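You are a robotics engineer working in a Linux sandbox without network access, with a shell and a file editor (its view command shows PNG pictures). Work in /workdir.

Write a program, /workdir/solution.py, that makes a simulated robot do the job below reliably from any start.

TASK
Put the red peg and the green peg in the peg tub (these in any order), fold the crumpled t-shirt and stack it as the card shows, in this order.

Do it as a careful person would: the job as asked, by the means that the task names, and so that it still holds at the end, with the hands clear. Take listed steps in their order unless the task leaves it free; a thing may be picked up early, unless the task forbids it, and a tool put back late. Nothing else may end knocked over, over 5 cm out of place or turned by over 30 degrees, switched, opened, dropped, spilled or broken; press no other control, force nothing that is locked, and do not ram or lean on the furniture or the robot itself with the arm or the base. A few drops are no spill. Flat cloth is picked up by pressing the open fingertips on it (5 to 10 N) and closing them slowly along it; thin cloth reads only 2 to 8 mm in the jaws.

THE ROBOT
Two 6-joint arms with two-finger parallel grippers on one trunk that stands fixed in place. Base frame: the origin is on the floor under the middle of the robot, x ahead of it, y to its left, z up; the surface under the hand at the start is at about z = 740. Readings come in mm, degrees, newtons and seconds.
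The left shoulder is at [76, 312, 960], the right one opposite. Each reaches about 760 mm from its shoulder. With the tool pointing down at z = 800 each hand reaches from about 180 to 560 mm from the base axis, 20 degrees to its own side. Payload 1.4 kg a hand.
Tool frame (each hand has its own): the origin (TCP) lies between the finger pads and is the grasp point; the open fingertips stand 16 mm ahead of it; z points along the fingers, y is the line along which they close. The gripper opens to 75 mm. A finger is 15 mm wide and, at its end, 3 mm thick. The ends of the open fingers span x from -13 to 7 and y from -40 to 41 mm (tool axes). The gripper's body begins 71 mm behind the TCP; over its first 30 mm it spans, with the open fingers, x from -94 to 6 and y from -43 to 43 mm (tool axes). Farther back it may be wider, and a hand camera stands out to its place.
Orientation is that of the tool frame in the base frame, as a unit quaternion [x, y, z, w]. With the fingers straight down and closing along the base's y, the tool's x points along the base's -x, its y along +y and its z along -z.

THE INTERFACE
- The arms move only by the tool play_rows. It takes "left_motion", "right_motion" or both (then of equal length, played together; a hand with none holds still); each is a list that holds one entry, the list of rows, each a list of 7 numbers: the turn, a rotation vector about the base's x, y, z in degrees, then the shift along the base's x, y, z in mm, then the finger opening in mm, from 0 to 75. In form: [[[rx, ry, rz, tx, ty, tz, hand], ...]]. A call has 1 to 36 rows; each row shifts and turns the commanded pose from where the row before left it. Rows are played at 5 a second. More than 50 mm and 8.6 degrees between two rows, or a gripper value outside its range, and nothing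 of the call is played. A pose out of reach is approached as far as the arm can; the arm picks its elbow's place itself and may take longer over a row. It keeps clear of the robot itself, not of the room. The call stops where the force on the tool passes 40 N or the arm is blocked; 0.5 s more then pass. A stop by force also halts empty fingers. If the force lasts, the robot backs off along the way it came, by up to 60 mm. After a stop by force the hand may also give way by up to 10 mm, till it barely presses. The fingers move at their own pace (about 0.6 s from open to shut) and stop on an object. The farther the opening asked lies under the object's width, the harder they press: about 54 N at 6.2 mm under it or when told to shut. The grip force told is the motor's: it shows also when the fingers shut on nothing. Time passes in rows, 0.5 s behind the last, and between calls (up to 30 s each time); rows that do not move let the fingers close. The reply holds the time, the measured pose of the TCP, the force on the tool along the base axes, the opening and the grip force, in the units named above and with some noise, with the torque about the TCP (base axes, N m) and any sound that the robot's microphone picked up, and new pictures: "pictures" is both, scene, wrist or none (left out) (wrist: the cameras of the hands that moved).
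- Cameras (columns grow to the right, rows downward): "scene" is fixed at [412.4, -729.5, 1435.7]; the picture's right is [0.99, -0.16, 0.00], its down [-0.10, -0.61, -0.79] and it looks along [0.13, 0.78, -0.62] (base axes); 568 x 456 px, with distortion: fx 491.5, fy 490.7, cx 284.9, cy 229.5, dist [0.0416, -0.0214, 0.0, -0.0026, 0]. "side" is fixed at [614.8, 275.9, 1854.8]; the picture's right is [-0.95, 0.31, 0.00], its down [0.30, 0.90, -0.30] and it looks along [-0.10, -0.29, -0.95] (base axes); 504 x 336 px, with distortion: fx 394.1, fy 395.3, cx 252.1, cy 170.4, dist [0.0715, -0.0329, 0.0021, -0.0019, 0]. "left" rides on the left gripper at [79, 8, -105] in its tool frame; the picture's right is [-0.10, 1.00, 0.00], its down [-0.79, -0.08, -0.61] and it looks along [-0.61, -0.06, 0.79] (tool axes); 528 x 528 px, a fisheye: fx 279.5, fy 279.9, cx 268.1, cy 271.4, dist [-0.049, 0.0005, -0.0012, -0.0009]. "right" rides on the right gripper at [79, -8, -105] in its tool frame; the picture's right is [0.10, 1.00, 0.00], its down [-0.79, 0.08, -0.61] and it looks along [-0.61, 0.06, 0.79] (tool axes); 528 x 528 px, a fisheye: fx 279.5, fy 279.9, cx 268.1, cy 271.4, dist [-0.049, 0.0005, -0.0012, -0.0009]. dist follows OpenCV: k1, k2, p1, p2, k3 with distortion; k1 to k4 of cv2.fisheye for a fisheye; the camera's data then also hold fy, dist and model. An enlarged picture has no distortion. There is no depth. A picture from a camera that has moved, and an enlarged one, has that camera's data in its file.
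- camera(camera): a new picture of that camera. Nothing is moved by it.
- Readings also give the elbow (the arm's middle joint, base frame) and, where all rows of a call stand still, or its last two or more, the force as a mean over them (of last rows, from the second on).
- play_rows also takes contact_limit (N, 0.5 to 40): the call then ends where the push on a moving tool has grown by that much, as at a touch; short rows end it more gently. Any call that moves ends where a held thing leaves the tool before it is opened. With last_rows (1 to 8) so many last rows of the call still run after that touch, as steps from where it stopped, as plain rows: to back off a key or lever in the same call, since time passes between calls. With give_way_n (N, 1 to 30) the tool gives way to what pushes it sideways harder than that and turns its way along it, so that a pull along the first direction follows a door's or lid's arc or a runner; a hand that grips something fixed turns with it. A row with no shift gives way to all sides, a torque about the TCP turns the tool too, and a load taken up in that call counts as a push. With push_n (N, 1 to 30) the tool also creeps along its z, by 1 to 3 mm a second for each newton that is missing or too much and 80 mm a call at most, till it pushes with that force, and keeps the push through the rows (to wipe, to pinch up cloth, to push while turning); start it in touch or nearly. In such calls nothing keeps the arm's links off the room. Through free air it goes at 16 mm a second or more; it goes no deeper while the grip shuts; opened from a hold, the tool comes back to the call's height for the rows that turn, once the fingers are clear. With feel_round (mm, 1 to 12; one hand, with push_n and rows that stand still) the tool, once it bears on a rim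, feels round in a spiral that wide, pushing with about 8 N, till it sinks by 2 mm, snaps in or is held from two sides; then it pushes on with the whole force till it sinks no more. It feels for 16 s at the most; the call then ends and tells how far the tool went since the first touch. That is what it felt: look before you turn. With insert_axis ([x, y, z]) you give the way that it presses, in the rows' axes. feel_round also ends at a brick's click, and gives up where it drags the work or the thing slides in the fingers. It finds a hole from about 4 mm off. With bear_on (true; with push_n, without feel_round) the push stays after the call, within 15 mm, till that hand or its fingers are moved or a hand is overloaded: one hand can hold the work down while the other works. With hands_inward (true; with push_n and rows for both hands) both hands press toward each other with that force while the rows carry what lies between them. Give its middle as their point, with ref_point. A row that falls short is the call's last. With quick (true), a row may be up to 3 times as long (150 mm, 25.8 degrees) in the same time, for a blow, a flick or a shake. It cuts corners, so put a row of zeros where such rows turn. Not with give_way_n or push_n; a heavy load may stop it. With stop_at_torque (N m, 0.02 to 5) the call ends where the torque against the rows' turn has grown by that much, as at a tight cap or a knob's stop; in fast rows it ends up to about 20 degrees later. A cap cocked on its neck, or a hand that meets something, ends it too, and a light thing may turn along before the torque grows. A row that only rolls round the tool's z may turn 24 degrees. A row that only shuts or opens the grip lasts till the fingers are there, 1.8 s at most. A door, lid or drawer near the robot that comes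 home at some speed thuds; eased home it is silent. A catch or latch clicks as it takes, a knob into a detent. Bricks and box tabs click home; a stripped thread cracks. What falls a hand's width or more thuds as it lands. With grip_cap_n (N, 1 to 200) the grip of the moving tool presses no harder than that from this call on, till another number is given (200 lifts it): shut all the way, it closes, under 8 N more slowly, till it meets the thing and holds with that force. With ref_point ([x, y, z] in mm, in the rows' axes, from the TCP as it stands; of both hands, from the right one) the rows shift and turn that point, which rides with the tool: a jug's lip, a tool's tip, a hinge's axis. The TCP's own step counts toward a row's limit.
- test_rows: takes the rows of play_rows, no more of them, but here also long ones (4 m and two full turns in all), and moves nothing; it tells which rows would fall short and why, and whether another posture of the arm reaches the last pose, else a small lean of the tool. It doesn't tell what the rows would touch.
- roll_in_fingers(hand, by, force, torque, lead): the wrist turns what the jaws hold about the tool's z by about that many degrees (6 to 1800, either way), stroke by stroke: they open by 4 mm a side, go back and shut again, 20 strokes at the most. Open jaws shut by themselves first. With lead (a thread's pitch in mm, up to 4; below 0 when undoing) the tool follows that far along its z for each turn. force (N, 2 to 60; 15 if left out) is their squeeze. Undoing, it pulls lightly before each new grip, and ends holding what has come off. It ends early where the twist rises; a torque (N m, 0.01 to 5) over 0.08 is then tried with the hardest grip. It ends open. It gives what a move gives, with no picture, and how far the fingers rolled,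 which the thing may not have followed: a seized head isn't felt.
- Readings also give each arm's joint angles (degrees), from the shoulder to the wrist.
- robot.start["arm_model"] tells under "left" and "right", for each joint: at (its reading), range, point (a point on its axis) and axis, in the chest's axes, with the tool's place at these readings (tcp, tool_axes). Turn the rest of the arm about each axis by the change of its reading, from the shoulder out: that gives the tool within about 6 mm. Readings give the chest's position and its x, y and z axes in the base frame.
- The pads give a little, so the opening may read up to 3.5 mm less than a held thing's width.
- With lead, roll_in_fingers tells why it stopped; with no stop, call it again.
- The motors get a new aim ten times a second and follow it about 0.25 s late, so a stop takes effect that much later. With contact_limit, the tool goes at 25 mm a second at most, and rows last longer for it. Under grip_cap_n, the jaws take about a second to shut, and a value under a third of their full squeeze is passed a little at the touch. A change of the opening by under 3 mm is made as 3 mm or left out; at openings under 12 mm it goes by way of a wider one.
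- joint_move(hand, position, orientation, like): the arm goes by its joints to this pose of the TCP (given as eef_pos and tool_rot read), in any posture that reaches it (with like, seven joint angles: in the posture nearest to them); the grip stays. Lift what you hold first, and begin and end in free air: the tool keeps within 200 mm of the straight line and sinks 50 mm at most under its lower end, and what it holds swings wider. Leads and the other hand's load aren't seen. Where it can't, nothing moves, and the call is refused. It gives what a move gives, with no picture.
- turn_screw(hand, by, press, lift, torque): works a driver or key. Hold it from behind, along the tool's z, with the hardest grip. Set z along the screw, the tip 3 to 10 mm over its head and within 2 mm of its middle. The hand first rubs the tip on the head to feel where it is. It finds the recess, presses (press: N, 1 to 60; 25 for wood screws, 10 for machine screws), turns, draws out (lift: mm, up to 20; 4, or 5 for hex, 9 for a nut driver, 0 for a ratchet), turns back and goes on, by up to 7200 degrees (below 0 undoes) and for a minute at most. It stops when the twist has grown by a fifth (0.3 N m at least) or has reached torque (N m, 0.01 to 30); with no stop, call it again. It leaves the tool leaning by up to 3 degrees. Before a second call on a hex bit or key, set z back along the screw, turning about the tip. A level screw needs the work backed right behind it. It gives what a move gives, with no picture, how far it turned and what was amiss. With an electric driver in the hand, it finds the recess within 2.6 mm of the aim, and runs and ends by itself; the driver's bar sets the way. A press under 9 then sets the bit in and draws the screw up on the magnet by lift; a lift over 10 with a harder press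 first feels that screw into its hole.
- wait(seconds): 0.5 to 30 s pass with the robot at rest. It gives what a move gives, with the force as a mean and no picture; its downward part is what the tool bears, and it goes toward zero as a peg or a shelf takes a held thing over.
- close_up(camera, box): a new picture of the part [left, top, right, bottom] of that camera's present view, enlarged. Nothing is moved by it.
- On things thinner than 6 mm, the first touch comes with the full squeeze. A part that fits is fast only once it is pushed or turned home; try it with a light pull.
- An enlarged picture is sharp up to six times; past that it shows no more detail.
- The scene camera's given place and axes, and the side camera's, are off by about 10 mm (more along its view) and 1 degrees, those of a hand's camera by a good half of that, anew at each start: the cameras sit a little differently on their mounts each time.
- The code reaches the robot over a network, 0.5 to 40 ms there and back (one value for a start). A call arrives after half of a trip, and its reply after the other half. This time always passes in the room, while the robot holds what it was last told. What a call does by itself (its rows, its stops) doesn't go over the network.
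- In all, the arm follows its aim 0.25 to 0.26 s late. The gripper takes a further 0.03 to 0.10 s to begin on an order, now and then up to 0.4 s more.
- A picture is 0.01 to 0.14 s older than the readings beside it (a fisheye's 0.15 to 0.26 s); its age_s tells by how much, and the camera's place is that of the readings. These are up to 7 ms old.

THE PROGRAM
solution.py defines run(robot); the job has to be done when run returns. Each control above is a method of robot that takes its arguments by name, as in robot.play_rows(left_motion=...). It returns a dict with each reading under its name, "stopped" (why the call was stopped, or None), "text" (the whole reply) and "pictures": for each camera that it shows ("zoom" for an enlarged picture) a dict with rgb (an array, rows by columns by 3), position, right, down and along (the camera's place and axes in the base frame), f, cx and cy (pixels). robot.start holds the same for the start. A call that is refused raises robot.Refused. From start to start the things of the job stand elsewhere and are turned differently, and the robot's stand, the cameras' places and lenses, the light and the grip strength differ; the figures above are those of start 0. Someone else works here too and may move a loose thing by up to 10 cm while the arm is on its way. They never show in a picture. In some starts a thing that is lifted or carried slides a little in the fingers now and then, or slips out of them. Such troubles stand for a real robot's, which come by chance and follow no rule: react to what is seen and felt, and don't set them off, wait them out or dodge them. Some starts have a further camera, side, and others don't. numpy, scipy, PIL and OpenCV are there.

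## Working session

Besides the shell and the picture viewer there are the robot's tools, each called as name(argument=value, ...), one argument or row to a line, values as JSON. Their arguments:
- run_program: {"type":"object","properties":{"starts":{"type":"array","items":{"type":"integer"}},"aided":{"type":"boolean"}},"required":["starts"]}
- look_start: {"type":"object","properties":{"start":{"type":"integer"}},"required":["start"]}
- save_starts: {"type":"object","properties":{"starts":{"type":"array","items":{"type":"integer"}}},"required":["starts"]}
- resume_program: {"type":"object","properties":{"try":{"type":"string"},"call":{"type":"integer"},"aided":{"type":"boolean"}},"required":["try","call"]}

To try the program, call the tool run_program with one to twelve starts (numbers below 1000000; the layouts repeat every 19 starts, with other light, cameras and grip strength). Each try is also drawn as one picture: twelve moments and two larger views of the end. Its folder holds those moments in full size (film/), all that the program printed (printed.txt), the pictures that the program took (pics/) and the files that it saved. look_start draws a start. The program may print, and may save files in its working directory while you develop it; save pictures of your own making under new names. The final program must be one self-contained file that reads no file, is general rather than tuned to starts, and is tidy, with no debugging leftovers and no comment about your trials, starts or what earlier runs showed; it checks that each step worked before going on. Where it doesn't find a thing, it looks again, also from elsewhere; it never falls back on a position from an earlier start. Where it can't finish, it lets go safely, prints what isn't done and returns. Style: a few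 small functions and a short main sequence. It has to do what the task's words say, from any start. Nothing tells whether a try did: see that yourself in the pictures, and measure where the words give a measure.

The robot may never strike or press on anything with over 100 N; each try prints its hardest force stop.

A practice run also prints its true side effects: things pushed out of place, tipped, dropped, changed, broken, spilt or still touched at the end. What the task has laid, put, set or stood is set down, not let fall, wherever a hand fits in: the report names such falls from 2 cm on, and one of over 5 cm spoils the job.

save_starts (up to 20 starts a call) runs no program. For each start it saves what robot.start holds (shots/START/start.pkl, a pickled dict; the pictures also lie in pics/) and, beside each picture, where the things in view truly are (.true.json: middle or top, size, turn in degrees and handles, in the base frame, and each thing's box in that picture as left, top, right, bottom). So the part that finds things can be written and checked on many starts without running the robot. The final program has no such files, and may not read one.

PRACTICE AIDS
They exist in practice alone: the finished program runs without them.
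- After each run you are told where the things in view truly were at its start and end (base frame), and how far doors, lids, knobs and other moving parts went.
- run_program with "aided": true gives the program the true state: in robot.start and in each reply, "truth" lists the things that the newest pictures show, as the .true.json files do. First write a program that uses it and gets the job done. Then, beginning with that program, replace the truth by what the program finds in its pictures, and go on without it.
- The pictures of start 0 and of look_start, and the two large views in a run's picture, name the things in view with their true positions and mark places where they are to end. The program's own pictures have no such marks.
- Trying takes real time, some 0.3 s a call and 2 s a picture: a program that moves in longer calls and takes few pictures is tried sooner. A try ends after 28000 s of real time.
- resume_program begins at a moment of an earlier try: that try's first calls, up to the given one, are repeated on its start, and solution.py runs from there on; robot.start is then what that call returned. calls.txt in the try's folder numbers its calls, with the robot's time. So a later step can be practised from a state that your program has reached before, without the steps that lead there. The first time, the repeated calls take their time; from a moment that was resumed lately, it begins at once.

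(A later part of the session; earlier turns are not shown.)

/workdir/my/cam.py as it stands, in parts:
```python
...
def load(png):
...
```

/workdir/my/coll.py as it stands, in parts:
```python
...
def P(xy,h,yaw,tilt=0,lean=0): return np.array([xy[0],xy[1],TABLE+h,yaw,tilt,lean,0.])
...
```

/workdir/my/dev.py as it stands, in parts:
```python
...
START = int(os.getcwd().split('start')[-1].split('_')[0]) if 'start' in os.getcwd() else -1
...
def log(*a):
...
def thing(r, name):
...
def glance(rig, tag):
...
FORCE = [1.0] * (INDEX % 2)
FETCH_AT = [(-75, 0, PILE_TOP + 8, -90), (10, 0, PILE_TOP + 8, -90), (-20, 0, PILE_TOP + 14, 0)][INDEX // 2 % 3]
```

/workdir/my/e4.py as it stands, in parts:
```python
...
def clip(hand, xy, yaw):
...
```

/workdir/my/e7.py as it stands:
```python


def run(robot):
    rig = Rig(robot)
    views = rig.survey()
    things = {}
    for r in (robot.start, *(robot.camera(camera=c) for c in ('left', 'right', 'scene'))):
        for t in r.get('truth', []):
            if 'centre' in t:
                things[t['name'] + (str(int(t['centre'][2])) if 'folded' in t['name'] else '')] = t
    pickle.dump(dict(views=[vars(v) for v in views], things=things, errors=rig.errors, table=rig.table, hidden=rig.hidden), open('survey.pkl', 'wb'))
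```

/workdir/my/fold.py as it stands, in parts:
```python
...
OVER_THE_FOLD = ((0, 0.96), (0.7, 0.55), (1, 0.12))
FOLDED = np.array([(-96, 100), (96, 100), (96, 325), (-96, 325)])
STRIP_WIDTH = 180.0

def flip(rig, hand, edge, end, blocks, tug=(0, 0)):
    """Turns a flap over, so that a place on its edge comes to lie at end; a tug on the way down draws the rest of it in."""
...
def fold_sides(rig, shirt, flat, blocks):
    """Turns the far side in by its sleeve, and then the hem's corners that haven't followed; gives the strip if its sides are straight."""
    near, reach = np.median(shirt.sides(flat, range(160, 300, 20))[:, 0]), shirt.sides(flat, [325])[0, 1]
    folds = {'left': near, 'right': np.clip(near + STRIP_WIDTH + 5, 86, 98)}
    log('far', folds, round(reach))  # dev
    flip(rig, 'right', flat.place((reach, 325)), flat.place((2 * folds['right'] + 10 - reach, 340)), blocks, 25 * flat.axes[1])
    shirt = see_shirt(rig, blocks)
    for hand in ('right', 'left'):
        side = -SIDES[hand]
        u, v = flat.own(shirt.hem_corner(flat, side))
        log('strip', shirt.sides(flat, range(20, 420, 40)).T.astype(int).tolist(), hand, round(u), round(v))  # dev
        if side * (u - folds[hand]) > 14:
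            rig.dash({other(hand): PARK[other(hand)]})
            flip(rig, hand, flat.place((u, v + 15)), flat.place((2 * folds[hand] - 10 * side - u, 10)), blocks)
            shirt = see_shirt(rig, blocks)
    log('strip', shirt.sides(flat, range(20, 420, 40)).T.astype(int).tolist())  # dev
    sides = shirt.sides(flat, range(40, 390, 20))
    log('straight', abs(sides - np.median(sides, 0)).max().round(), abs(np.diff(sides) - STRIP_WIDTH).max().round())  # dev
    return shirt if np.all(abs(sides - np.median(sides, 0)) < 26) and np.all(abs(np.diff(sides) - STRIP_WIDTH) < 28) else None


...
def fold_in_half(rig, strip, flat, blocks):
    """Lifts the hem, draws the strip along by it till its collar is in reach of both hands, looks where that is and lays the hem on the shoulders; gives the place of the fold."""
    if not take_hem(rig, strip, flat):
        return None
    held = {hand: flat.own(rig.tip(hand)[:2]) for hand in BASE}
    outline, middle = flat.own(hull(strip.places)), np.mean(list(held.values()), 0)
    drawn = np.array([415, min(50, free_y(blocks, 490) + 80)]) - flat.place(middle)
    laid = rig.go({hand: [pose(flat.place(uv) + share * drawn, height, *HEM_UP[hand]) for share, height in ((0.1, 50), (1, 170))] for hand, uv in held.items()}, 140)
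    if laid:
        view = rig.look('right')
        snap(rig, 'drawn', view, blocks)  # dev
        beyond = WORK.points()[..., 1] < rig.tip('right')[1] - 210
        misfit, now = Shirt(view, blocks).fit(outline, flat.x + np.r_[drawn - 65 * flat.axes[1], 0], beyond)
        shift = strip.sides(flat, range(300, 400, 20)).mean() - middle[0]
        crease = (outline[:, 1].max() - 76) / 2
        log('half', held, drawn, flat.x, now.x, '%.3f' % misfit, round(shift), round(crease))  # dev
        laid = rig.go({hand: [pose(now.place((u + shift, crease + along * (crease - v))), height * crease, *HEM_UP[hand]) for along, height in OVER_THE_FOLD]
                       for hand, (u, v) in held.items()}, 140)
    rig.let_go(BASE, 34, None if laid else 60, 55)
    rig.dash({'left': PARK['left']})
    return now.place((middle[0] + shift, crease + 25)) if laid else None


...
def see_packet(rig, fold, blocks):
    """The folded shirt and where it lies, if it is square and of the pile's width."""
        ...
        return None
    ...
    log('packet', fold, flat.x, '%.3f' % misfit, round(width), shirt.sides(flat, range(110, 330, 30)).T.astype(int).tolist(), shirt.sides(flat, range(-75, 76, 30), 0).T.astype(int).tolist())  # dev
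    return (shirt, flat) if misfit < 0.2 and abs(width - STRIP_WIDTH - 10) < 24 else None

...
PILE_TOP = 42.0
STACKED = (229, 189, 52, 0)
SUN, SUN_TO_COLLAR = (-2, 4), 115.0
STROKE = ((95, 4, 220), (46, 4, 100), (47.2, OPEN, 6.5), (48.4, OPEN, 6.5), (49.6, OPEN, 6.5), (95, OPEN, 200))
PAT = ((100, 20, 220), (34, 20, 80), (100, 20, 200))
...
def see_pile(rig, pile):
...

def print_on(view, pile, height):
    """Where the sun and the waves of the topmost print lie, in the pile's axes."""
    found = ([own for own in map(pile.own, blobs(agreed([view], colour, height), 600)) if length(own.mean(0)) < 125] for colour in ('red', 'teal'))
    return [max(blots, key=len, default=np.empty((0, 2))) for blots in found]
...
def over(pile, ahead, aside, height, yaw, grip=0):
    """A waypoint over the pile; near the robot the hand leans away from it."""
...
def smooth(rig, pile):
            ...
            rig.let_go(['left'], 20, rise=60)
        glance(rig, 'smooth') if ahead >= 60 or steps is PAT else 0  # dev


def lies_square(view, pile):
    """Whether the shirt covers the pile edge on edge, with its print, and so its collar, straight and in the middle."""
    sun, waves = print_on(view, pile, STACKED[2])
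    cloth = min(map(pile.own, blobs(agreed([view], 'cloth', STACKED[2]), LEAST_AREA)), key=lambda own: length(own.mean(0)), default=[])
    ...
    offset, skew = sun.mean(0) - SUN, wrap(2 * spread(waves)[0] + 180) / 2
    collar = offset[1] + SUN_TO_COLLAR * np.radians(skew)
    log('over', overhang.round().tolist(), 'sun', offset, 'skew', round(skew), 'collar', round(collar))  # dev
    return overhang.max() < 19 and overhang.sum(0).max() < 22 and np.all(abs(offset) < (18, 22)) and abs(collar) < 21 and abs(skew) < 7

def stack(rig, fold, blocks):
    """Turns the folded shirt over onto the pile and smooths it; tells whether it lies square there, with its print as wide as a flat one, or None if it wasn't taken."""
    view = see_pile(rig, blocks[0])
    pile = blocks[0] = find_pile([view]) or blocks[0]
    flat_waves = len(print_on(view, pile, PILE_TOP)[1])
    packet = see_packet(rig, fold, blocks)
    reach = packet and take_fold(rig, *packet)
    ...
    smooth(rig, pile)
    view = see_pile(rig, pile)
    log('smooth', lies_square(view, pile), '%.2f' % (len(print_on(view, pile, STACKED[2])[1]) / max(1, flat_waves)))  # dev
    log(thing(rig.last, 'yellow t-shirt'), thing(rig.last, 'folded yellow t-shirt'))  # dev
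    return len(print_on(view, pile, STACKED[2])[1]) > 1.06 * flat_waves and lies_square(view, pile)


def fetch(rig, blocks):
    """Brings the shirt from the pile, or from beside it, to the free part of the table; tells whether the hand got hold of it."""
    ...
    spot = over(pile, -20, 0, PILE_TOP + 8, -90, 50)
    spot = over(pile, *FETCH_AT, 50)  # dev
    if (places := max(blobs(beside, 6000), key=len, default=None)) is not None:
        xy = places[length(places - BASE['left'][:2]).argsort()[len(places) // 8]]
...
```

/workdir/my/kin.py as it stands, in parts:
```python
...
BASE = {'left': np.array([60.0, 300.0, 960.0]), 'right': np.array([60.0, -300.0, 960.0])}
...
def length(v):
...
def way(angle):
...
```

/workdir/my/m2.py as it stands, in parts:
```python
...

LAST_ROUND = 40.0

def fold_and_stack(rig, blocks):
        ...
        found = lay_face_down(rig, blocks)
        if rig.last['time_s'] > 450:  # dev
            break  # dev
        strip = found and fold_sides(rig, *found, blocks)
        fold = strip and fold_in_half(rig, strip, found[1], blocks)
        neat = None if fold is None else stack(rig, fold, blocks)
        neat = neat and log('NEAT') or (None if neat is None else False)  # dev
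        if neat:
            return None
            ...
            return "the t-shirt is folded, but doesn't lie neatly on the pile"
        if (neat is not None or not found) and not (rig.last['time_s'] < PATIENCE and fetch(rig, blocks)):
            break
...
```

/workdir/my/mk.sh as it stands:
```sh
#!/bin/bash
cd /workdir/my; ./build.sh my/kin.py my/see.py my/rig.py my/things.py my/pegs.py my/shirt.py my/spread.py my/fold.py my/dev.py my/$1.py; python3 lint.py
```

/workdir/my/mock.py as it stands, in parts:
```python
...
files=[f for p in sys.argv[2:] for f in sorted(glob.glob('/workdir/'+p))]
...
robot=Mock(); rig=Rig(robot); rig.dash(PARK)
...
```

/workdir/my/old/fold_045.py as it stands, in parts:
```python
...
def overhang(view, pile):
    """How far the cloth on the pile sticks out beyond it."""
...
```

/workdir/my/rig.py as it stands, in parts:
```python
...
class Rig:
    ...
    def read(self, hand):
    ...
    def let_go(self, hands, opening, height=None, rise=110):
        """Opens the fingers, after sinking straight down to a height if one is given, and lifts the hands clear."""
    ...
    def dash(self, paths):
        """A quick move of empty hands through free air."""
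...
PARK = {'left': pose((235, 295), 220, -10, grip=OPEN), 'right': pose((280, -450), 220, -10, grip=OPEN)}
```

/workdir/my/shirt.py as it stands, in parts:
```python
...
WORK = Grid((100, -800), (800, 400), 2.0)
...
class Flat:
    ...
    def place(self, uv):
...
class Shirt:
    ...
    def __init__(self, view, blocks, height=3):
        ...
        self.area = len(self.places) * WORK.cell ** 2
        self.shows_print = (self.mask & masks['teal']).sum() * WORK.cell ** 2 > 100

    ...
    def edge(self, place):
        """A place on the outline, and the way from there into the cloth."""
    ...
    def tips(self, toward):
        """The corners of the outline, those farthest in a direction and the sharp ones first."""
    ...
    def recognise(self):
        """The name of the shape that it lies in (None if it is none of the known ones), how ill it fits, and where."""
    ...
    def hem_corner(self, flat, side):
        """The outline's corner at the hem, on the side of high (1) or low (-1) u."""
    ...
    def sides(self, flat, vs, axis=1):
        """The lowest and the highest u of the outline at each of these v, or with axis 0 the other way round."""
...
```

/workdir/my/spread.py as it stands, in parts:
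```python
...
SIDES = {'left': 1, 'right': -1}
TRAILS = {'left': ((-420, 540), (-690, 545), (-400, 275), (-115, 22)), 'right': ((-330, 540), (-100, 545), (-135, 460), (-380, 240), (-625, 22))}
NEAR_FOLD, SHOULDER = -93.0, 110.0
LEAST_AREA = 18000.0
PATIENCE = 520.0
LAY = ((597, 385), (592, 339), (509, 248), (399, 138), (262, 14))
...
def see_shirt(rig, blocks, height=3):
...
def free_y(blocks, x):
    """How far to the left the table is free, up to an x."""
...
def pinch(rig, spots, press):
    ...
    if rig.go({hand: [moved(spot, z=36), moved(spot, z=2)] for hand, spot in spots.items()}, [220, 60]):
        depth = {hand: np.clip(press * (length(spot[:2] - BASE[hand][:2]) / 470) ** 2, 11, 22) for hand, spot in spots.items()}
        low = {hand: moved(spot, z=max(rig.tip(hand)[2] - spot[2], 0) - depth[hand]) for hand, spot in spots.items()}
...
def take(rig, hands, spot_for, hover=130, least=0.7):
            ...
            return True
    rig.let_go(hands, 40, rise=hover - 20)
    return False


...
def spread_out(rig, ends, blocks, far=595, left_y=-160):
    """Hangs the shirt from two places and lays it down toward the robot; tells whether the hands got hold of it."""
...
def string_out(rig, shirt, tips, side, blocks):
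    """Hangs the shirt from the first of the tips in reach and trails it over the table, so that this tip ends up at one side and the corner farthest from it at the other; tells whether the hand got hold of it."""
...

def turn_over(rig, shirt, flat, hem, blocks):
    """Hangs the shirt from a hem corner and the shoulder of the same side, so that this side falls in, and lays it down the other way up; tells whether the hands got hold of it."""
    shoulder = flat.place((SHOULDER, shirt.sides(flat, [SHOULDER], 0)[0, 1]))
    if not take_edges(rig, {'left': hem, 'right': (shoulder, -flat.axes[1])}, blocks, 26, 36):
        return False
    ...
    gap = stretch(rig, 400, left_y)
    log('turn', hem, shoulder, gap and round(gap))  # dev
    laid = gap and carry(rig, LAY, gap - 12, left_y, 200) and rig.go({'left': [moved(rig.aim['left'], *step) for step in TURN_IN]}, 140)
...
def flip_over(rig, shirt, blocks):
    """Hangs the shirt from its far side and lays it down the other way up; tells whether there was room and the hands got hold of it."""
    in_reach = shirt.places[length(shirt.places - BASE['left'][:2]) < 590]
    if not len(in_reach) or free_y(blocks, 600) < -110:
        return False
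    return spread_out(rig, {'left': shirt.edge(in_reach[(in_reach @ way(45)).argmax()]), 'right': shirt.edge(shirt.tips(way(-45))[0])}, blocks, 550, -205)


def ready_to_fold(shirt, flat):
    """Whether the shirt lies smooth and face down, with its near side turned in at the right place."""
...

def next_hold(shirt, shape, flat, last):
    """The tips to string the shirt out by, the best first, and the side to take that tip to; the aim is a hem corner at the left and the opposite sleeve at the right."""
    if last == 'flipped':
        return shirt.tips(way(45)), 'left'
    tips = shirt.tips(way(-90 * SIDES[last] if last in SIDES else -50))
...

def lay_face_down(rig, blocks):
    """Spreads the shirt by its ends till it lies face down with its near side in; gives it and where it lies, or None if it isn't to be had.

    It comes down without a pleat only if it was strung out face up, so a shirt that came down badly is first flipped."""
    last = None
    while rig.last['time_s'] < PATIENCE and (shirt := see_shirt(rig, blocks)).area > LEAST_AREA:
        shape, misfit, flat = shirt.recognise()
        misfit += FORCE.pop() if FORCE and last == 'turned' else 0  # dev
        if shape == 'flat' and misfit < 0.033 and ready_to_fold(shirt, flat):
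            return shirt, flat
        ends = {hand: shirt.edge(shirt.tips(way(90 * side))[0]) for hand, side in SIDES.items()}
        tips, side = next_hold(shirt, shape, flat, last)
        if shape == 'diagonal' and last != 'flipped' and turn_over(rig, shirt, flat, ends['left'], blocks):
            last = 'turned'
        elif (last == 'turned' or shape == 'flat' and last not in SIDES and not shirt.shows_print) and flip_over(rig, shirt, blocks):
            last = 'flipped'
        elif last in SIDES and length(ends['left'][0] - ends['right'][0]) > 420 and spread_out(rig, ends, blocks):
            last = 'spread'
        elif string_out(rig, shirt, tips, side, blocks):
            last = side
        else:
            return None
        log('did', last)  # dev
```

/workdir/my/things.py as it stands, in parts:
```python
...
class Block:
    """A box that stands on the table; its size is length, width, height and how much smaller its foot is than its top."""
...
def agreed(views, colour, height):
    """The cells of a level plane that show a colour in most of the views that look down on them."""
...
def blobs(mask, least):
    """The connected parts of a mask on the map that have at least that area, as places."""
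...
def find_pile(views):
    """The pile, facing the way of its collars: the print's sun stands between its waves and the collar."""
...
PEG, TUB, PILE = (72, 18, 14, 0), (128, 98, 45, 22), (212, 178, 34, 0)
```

```bash
cd /workdir/my; for f in spread fold m2 shirt; do cp $f.py old/${f}_053.py; done; python3 - <<'EOF'
import re
def sub(path, pairs):
    s=open(path).read()
    for a,b in pairs:
        assert s.count(a)==1,(path,a,s.count(a))
        s=s.replace(a,b)
    open(path,'w').write(s)
sub('spread.py',[
("NEAR_FOLD, SHOULDER = -93.0, 110.0","NEAR_FOLD, SHOULDER = -93.0, 107.0"),
("PATIENCE = 520.0","PATIENCE = 500.0"),
("** 2, 11, 22) for","** 2, 11, press + 11) for"),
("""    rig.let_go(hands, 40, rise=hover - 20)
    return False""","""    rig.let_go(hands, 40, rise=hover - 20)
    rig.dash({hand: PARK[hand] for hand in hands})
    return False"""),
("""    if not len(in_reach) or free_y(blocks, 600) < -110:
        return False
    return spread_out(rig, {'left': shirt.edge(in_reach[(in_reach @ way(45)).argmax()]), 'right': shirt.edge(shirt.tips(way(-45))[0])}, blocks, 550, -205)
""","""    left_y = min(-165, free_y(blocks, 600) - 95)
    if not len(in_reach) or left_y < -205:
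        return False
    return spread_out(rig, {'left': shirt.edge(in_reach[(in_reach @ way(45)).argmax()]), 'right': shirt.edge(shirt.tips(way(-45))[0])}, blocks, 550, left_y)
"""),
("""def next_hold(""",'''def turning_corner(shirt, shape, misfit, flat, done):
    """The hem corner to turn the shirt over by, if it lies open enough for that and this way hasn't just failed twice."""
    if shape == 'diagonal' and done[-1] != 'flipped':
        return shirt.tips(way(90))[0]
    if shape == 'flat' and misfit < 0.09 and shirt.shows_print and shirt.area > 100000 and done[-5:] != ['flipped', 'turned', 'flipped', 'turned', 'flipped']:
        corner = shirt.hem_corner(flat, 1)
        return corner if length(corner - BASE['left'][:2]) < 630 else None


def next_hold('''),
("""    if last == 'flipped':
        return shirt.tips""","""    if last == 'flipped' or last == 'turned' and shirt.shows_print and shape != 'flat':
        return shirt.tips"""),
])
s=open('spread.py').read()
s=s[:s.index('def lay_face_down')]+'''def lay_face_down(rig, blocks):
    """Spreads the shirt by its ends till it lies face down with its near side in; gives it and where it lies, or None if it isn't to be had.

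    It comes down without a pleat only if it lay face up before, so a shirt that came down badly is first flipped."""
    done = [None]
    while rig.last['time_s'] < PATIENCE and (shirt := see_shirt(rig, blocks)).area > LEAST_AREA:
        last, (shape, misfit, flat) = done[-1], shirt.recognise()
        misfit += FORCE.pop() if FORCE and last == 'turned' else 0  # dev
        if shape == 'flat' and misfit < 0.033 and ready_to_fold(shirt, flat):
            return shirt, flat
        corner, (tips, side) = turning_corner(shirt, shape, misfit, flat, done), next_hold(shirt, shape, flat, last)
        ends = {'left': shirt.tips(way(90))[0], 'right': shirt.tips(way(-110 if last == 'left' and shirt.shows_print else -90))[0]}
        if corner is not None and turn_over(rig, shirt, flat, corner, blocks):
            done.append('turned')
        elif (last == 'turned' or last is None and shape == 'flat') and not shirt.shows_print and flip_over(rig, shirt, blocks):
            done.append('flipped')
        elif last in SIDES and length(ends['left'] - ends['right']) > 420 and spread_out(rig, {hand: shirt.edge(end) for hand, end in ends.items()}, blocks):
            done.append('spread')
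        elif string_out(rig, shirt, tips, side, blocks):
            done.append(side)
        else:
            return None
        log('did', done[-1])  # dev
'''
s=s.replace("def turn_over(rig, shirt, flat, hem, blocks):","def turn_over(rig, shirt, flat, corner, blocks):").replace("{'left': hem, 'right': (shoulder","{'left': shirt.edge(corner), 'right': (shoulder").replace("log('turn', hem,","log('turn', corner,")
open('spread.py','w').write(s)
sub('shirt.py',[("(self.mask & masks['teal']).sum() * WORK.cell ** 2 > 100","(self.mask & masks['teal']).sum() * WORK.cell ** 2 > 200")])
sub('fold.py',[
("STRIP_WIDTH = 180.0","STRIP_WIDTH = 182.0"),
("""    near, reach = np.median(shirt.sides(flat, range(160, 300, 20))[:, 0]), shirt.sides(flat, [325])[0, 1]
    folds = {'left': near, 'right': np.clip(near + STRIP_WIDTH + 5, 86, 98)}
    log('far', folds, round(reach))  # dev
    flip(rig, 'right', flat.place((reach, 325)), flat.place((2 * folds['right'] + 10 - reach, 340)), blocks, 25 * flat.axes[1])
    shirt = see_shirt(rig, blocks)
""","""    near = np.median(shirt.sides(flat, range(160, 300, 20))[:, 0])
    folds = {'left': near, 'right': np.clip(near + STRIP_WIDTH + 6, 90, 101)}
    for _ in range(3):
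        if (reach := shirt.sides(flat, [325])[0, 1]) > folds['right'] + 50:
            log('far', folds, round(reach))  # dev
            flip(rig, 'right', flat.place((reach, 325)), flat.place((2 * folds['right'] + 10 - reach, 343)), blocks, 25 * flat.axes[1])
            shirt = see_shirt(rig, blocks)
"""),
("sides = shirt.sides(flat, range(40, 390, 20))","sides = shirt.sides(flat, range(70, 390, 20))"),
("np.median(sides, 0)) < 26) and np.all(abs(np.diff(sides) - STRIP_WIDTH) < 28)","np.median(sides, 0)) < 30) and np.all(abs(np.diff(sides) - STRIP_WIDTH) < 30)"),
("crease = (outline[:, 1].max() - 76) / 2","crease = (outline[:, 1].max() - 64) / 2"),
("FOLDED = np.array([(-96, 100), (96, 100), (96, 325), (-96, 325)])","FOLDED = np.array([(-96, 103), (96, 103), (96, 322), (-96, 322)])"),
("if misfit < 0.2 and abs(width - STRIP_WIDTH - 10) < 24","if misfit < 0.25 and abs(width - STRIP_WIDTH - 8) < 24"),
("SUN, SUN_TO_COLLAR = (-2, 4), 115.0","SUN, SUN_TO_COLLAR, WAVES_WIDTH = (-2, 4), 115.0, 128.0"),
("""Whether the shirt covers the pile edge on edge, with its print, and so its collar, straight and in the middle.""","""Whether the shirt covers the pile edge on edge, with its print spread flat and, like its collar, straight and in the middle."""),
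("collar = offset[1] + SUN_TO_COLLAR * np.radians(skew)","collar = offset[1] + SUN_TO_COLLAR * np.radians(skew - 3)"),
("'collar', round(collar))","'collar', round(collar), 'waves', np.ptp(waves[:, 1]).round())"),
("    return overhang.max() < 19 and overhang.sum(0).max() < 22 and np.all(abs(offset) < (18, 22)) and abs(collar) < 21 and abs(skew) < 7",
 "    return (overhang.max() < 19 and overhang.sum(0).max() < 23 and np.ptp(waves[:, 1]) > WAVES_WIDTH - 5\n            and np.all(abs(offset) < 20) and abs(collar) < 21 and abs(skew) < 7)"),
("tells whether it lies square there, with its print as wide as a flat one, or None","tells whether it lies square there, or None"),
("""    view = see_pile(rig, blocks[0])
    pile = blocks[0] = find_pile([view]) or blocks[0]
    flat_waves = len(print_on(view, pile, PILE_TOP)[1])
""","""    pile = blocks[0] = find_pile([see_pile(rig, blocks[0])]) or blocks[0]
"""),
("""    view = see_pile(rig, pile)
    log('smooth', lies_square(view, pile), '%.2f' % (len(print_on(view, pile, STACKED[2])[1]) / max(1, flat_waves)))  # dev
    log(thing(rig.last, 'yellow t-shirt'), thing(rig.last, 'folded yellow t-shirt'))  # dev
    return len(print_on(view, pile, STACKED[2])[1]) > 1.06 * flat_waves and lies_square(view, pile)
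""","""    view = see_pile(rig, pile)  # dev
    log('smooth', lies_square(view, pile))  # dev
    log(thing(rig.last, 'yellow t-shirt'), thing(rig.last, 'folded yellow t-shirt'))  # dev
    return lies_square(view, pile)  # dev
    return lies_square(see_pile(rig, pile), pile)
"""),
("    spot = over(pile, *FETCH_AT, 50)  # dev\n",""),
("""def print_on(view, pile, height):
    \"\"\"Where the sun and the waves of the topmost print lie, in the pile's axes.\"\"\"
    found = ([own for own in map(pile.own, blobs(agreed([view], colour, height), 600))""","""def print_on(view, pile):
    \"\"\"Where the sun and the waves of the topmost print lie, in the pile's axes.\"\"\"
    found = ([own for own in map(pile.own, blobs(agreed([view], colour, STACKED[2]), 600))"""),
("sun, waves = print_on(view, pile, STACKED[2])","sun, waves = print_on(view, pile)"),
("""        glance(rig, 'smooth') if ahead >= 60 or steps is PAT else 0  # dev\n""",""),
])
sub('m2.py',[
("""        if rig.last['time_s'] > 450:  # dev
            break  # dev
""","""        if rig.last['time_s'] > 400:  # dev
            break  # dev
"""),
("""        neat = neat and log('NEAT') or (None if neat is None else False)  # dev
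""","""        log('NEAT', neat)  # dev
"""),
("not (rig.last['time_s'] < PATIENCE and fetch(rig, blocks)):","not any(rig.last['time_s'] < PATIENCE and fetch(rig, blocks) for _ in range(2)):"),
("LAST_ROUND = 40.0","LAST_ROUND = 200.0"),
])
s=open('dev.py').read()
s=s[:s.index('ORDER = ')]+"FORCE = [1.0] * (START in (39, 43, 46, 50))\n"
open('dev.py','w').write(s)
EOF
./mk.sh m2; cat /tmp/e7.py; cat /tmp/e8.py; cat pegs.py
```

```text
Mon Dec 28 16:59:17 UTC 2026
unused: ['CALLS', 'restore']
lines 1288
snap=glance=lambda *a,**k:0
for s,k in ((2,5),(2,10),(2,15),(2,34),(3,12),(3,15),(7,5),(7,17),(11,7),(11,15),(11,35),(17,39),(17,11),(0,5),(8,5),(6,13)):
    f='/workdir/runs/052_start%d/k%02d_look.pkl'%(s,k); d=pickle.load(open(f,'rb'))
    blocks=[Block(b['centre'],b['facing'],b['size']) for b in d['blocks']]
    sh=Shirt(view_of(d['view']),blocks); rig.dash({'left': PARK['left'], 'right': OVERVIEW['right']})
    log('CASE',s,k,np.array(d['truth']['own_corners'])[[1,2],:2].tolist(),round(free_y(blocks,600)))
    log('RESULT',flip_over(rig,sh,blocks)); rig.dash({'left': PARK['left'], 'right': OVERVIEW['right']})
snap=glance=lambda *a,**k:0
for s in (2,17,6,3):
    fs=sorted(glob.glob('/workdir/runs/052_start%d/k??_look.pkl'%s)); files[:]=fs[:26]; d=pickle.load(open(fs[0],'rb'))
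    blocks=[Block(b['centre'],b['facing'],b['size']) for b in d['blocks']]
    log('CASE',s); robot.t=-1e4
    try:
        while True: log('FOUND',bool(lay_face_down(rig,blocks)))
    except Done: pass
for s in (0,3,4,6,7,8,12,15):
    g=lambda p: sorted(glob.glob('/workdir/runs/052_start%d/k??_%s.pkl'%(s,p)))
    k=g('packet')[0]; P=g('pile'); i=[n for n,p in enumerate(P) if p>k][0]; files[:]=[P[i-1],k,P[i],P[i+1]]
    d=pickle.load(open(P[i],'rb')); blocks=[Block(d['blocks'][0]['centre'],d['blocks'][0]['facing'],PILE)]
    log('CASE',s); rig.dash(PARK)
    log('RESULT',stack(rig,np.array([385,-70]),blocks))
    files[:]=[P[i+1]]; log('FETCH',fetch(rig,blocks))
    rig.dash({'left': PARK['left'], 'right': OVERVIEW['right']})


# ---------------------------------------------------------------- putting the pegs away

def in_tub(views, tub, colour):
    outside = tub.distance(MAP.xy(np.argwhere(agreed(views, colour, 12))))
    return (outside < 0).sum() > max(50, 0.9 * (outside < 40).sum())


def tub_stance(hand, tub, blocks):
    return stance(hand, at(tub.centre - 10 * way(bearing(hand, tub.centre)), 28), tub.facing, 0.1, blocks, steepest=55)


def peg_stance(hand, peg, tub, blocks):
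    """The cost of taking a peg to the tub, and the turn of the tool that holds it so that it will lie level in there."""
    into_tub, turned = tub_stance(hand, tub, blocks)
    cost, turned = stance(hand, at(peg.centre, 0), peg.facing, 1, blocks + [tub], tilt=min(turned[1], 30) if turned else 0)
    return cost + min(100, into_tub), turned


def take_peg(rig, hand, peg, turned):
    """Picks a peg up; tells whether the fingers hold it."""
    rig.dash({hand: PARK[hand], other(hand): PARK[other(hand)]})
    if rig.go({hand: [pose(peg.centre, height, *turned, grip=50) for height in (110, 30, -2)]}, [240, 160, 60]):
        rig.grip([hand], 0)
    rig.go({hand: rig.aim[hand] + (0, 0, 110, 0, 0, 0, 0)}, 160)
    return 5 < rig.width(hand) < 30


def set_down(rig, hand, xy, height, turned):
    """Sets what the hand holds down at a place or, if the way there is barred, where it has got to."""
    there = rig.go({hand: [pose(xy, h, *turned) for h in (110, 70, height)]}, [200, 160, 60])
    rig.let_go([hand], min(OPEN, rig.width(hand) + 14), None if there else height)


def place_in_tub(rig, hand, tub, offset, blocks):
    """Lowers the peg into the tub, after a look whether the tub still stands there; tells whether it could."""
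    level = rig.aim[hand][4]
    for _ in range(3):
        turned = tub_stance(hand, tub, blocks)[1]
        if turned is None or not rig.go({hand: pose(tub.centre, 110, *turned)}):
            return False
        seen = find_tub([rig.look(hand)])
        log('tub', vars(tub), seen and vars(seen))  # dev
        if seen is None or length(seen.centre - tub.centre) < 30:
            break
        tub = seen
    set_down(rig, hand, tub.place((offset, 0)), 13 + abs(turned[1] - level) / 2, turned)
    return True


def shared_spot(views):
    """The free place on the table that both hands reach best."""
    free = MAP.xy(np.argwhere(ndimage.distance_transform_edt(agreed(views, 'wood', 0)) * MAP.cell > 45))
    free = free[free[:, 0] > 300]
    return free[np.max([length(free - BASE[hand][:2]) for hand in BASE], 0).argmin()]


def move_peg(rig, views, colour, peg, tub, blocks):
    """Takes a peg to the tub or, if no hand reaches both, to where the other hand can take it."""
    takes = {hand: peg_stance(hand, peg, tub, blocks) for hand in BASE}
    hand = min(BASE, key=lambda hand: takes[hand][0])
    log('move', colour, hand, takes)  # dev
    if takes[hand][1] and take_peg(rig, hand, peg, takes[hand][1]) and not place_in_tub(rig, hand, tub, 18 if colour == 'red' else -18, blocks):
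        spot = shared_spot(views)
        set_down(rig, hand, spot, 4, stance(hand, at(spot, 0), bearing(other(hand), spot), 0.2, blocks)[1] or rig.aim[hand][3:6])


def stow_pegs(rig, views, blocks):
    """Puts both pegs in the tub; gives the tub and the colours of the pegs that aren't in it."""
    left = ['red', 'green']
    for _ in range(9):
        tub = find_tub(views)
        if tub:
            left = [colour for colour in left if not in_tub(views, tub, colour)]
        if not left:
            break
        pegs = [(colour, peg) for colour in left if (peg := find_peg(views, colour))]
        log('stow', left, tub and vars(tub), [(c, vars(p)) for c, p in pegs])  # dev
        if tub and pegs:
            move_peg(rig, views, *pegs[0], tub, blocks)
            rig.dash(PARK)
            views = [rig.overview(hand) for hand in BASE]
        else:
            views = rig.survey()
    return tub, left
```

```bash
cd /workdir; cat > /tmp/g1.py <<'EOF'
snap=glance=lambda *a,**k:0
for s,k in ((30,8),(35,8),(35,16),(29,6),(29,22),(33,32),(36,8),(36,13),(21,10),(21,9),(30,7),(36,7)):
    f='/workdir/runs/053_start%d/k%02d_look.pkl'%(s,k); d=pickle.load(open(f,'rb'))
    blocks=[Block(b['centre'],b['facing'],b['size']) for b in d['blocks']]
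    files[:]=[f]; robot.t=-1e4
    log('CASE',s,k)
    try: lay_face_down(rig,blocks)
    except Done: pass
for s in (21,24,30,33):
    g=lambda p: sorted(glob.glob('/workdir/runs/053_start%d/k??_%s.pkl'%(s,p)))
    k=g('packet')[0]; P=g('pile'); i=[n for n,p in enumerate(P) if p>k][0]
    S=[p for p in g('strip') if p<k]; L=[p for p in g('look') if p<S[-1]][-1]; S=[p for p in S if p>L]
    d=pickle.load(open(P[i],'rb')); blocks=[Block(d['blocks'][0]['centre'],d['blocks'][0]['facing'],PILE)]
    files[:]=[L,*S,[p for p in g('drawn') if p<k][-1],P[i-1],k,P[i],P[i+1],P[i+1]]
    log('CASE',s); rig.dash(PARK)
    found=lay_face_down(rig,blocks); strip=fold_sides(rig,*found,blocks); fold=fold_in_half(rig,strip,found[1],blocks)
    log('RESULT',stack(rig,fold,blocks)); log('FETCH',fetch(rig,blocks))
EOF
python3 my/mock.py "$(cat /tmp/g1.py)"; grep -E 'CASE|RESULT|FETCH|SLACK|GAP|^did|^over|^packet|^straight|^turn' /tmp/mock_start16/log.txt | sed -E 's/^  \[.*(SLACK|GAP)/  \1/' | cut -c1-170
```

```text
CASE 30 8
did left
CASE 35 8
turn [ 464. -136.] [ 541.9 -525.4] 488
did turned
CASE 35 16
turn [ 476. -144.] [ 507.7 -543.3] 491
did turned
CASE 29 6
did left
CASE 29 22
turn [488. -74.] [ 460. -488.] 480
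did turned
CASE 33 32
turn [ 478. -106.] [ 430.1 -508. ] 496
did turned
CASE 36 8
did left
CASE 36 13
did left
CASE 21 10
did right
CASE 21 9
did flipped
CASE 30 7
did flipped
CASE 36 7
did flipped
CASE 21
straight 15.0 18.0
packet [400.7 -90.9] [ 385.  -189.8  -94.2] 0.114 182 [[-84, -94, -92, -90, -92, -90, -89, -61], [85, 95, 93, 90, 86, 82, 82, 76]] [[112, 105, 105, 105, 105, 107], [310, 
over [[5.0, -7.0], [-2.0, 4.0]] sun [-11.6   4.6] skew 0 collar -2 waves 107.0
over [[8.0, -3.0], [-1.0, 3.0]] sun [-14.   -1.7] skew 1 collar -6 waves 131.0
over [[8.0, -3.0], [-1.0, 3.0]] sun [-14.   -1.7] skew 1 collar -6 waves 131.0
RESULT True
FETCH True
CASE 24
straight 11.0 14.0
packet [369.1 -83.8] [ 356.2 -176.   -93.9] 0.089 197 [[-91, -101, -103, -99, -97, -89, -87, -51], [97, 101, 99, 98, 95, 91, 87, 82]] [[105, 107, 107, 103, 103, 101], [30
over [[7.0, 16.0], [5.0, 1.0]] sun [  2. -23.] skew 1 collar -27 waves 129.0
over [[11.0, 11.0], [5.0, 8.0]] sun [  0.1 -12.1] skew -3 collar -25 waves 137.0
over [[11.0, 11.0], [5.0, 8.0]] sun [  0.1 -12.1] skew -3 collar -25 waves 137.0
RESULT False
FETCH True
CASE 30
straight 8.0 9.0
packet [404.6 -74.7] [ 405.8 -175.7  -96.4] 0.109 197 [[-100, -103, -101, -98, -94, -89, -83, -42], [93, 100, 100, 98, 96, 93, 78, 74]] [[102, 103, 102, 104, 105, 105], [
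over [[2.0, 8.0], [6.0, 7.0]] sun [  5.4 -14.5] skew -7 collar -35 waves 132.0
over [[9.0, 4.0], [-4.0, 13.0]] sun [-3.3 -7.4] skew -4 collar -22 waves 135.0
over [[9.0, 4.0], [-4.0, 13.0]] sun [-3.3 -7.4] skew -4 collar -22 waves 135.0
RESULT False
FETCH True
CASE 33
straight 9.0 11.0
packet [375.9 -91.9] [ 370.1 -183.8  -88.8] 0.118 183 [[-94, -94, -93, -91, -88, -85, -85, -58], [89, 95, 92, 92, 91, 87, 80, 75]] [[105, 106, 106, 103, 100, 100], [307, 
over [[13.0, 7.0], [2.0, 5.0]] sun [-3.7 -4.3] skew 0 collar -10 waves 120.0
over [[19.0, 5.0], [4.0, 12.0]] sun [-4.5  5.9] skew 2 collar 3 waves 136.0
over [[19.0, 5.0], [4.0, 12.0]] sun [-4.5  5.9] skew 2 collar 3 waves 136.0
RESULT False
FETCH True
```

```bash
cd /workdir
cat my/fin.py my/build.sh
```

```text
"""fin.py RUN starts tags: crops of scene pictures about the pile"""
import sys,glob,json,pickle,numpy as np,cv2
from PIL import Image, ImageDraw
run=sys.argv[1]; tags=sys.argv[3].split(','); ims=[]
for s in sys.argv[2].split(','):
    d=f'/workdir/runs/{run}_start{s}'
    c=pickle.load(open(sorted(glob.glob(d+'/k*_pile.pkl'))[-1],'rb'))['blocks'][0]['centre']
    last=sorted(glob.glob(d+'/pics/*_scene.png'))[-1]
    js=sorted(glob.glob(d+'/pics/*_scene.json')) or glob.glob(f'/workdir/shots/{s}/pics/*_scene.json')
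    j=json.load(open(js[-1])); p=np.r_[c+(30,0),800]-j['position']; z=p@j['along']
    u,v=j['cx']+j['f']*(p@j['right'])/z, j['cy']+j['f']*(p@j['down'])/z; r=j['f']*230/z
    for t in tags:
        f=last if t=='end' else sorted(glob.glob(d+f'/p[0-9]*_{t}.png'))[-1]
        im=Image.open(f).crop((u-r,v-r*.85,u+r,v+r*.65)).resize((400,300),Image.LANCZOS); ImageDraw.Draw(im).text((4,4),s+' '+t); ims.append(im)
c=int(sys.argv[4]) if len(sys.argv)>4 else 4
o=Image.new('RGB',(400*c,300*((len(ims)+c-1)//c)))
for i,m in enumerate(ims): o.paste(m,(400*(i%c),300*(i//c)))
o.save('/workdir/my/a.png')
#!/bin/bash
cd /workdir; cat "$@" > solution.py; python3 -c "import ast;ast.parse(open('solution.py').read())"; date
```

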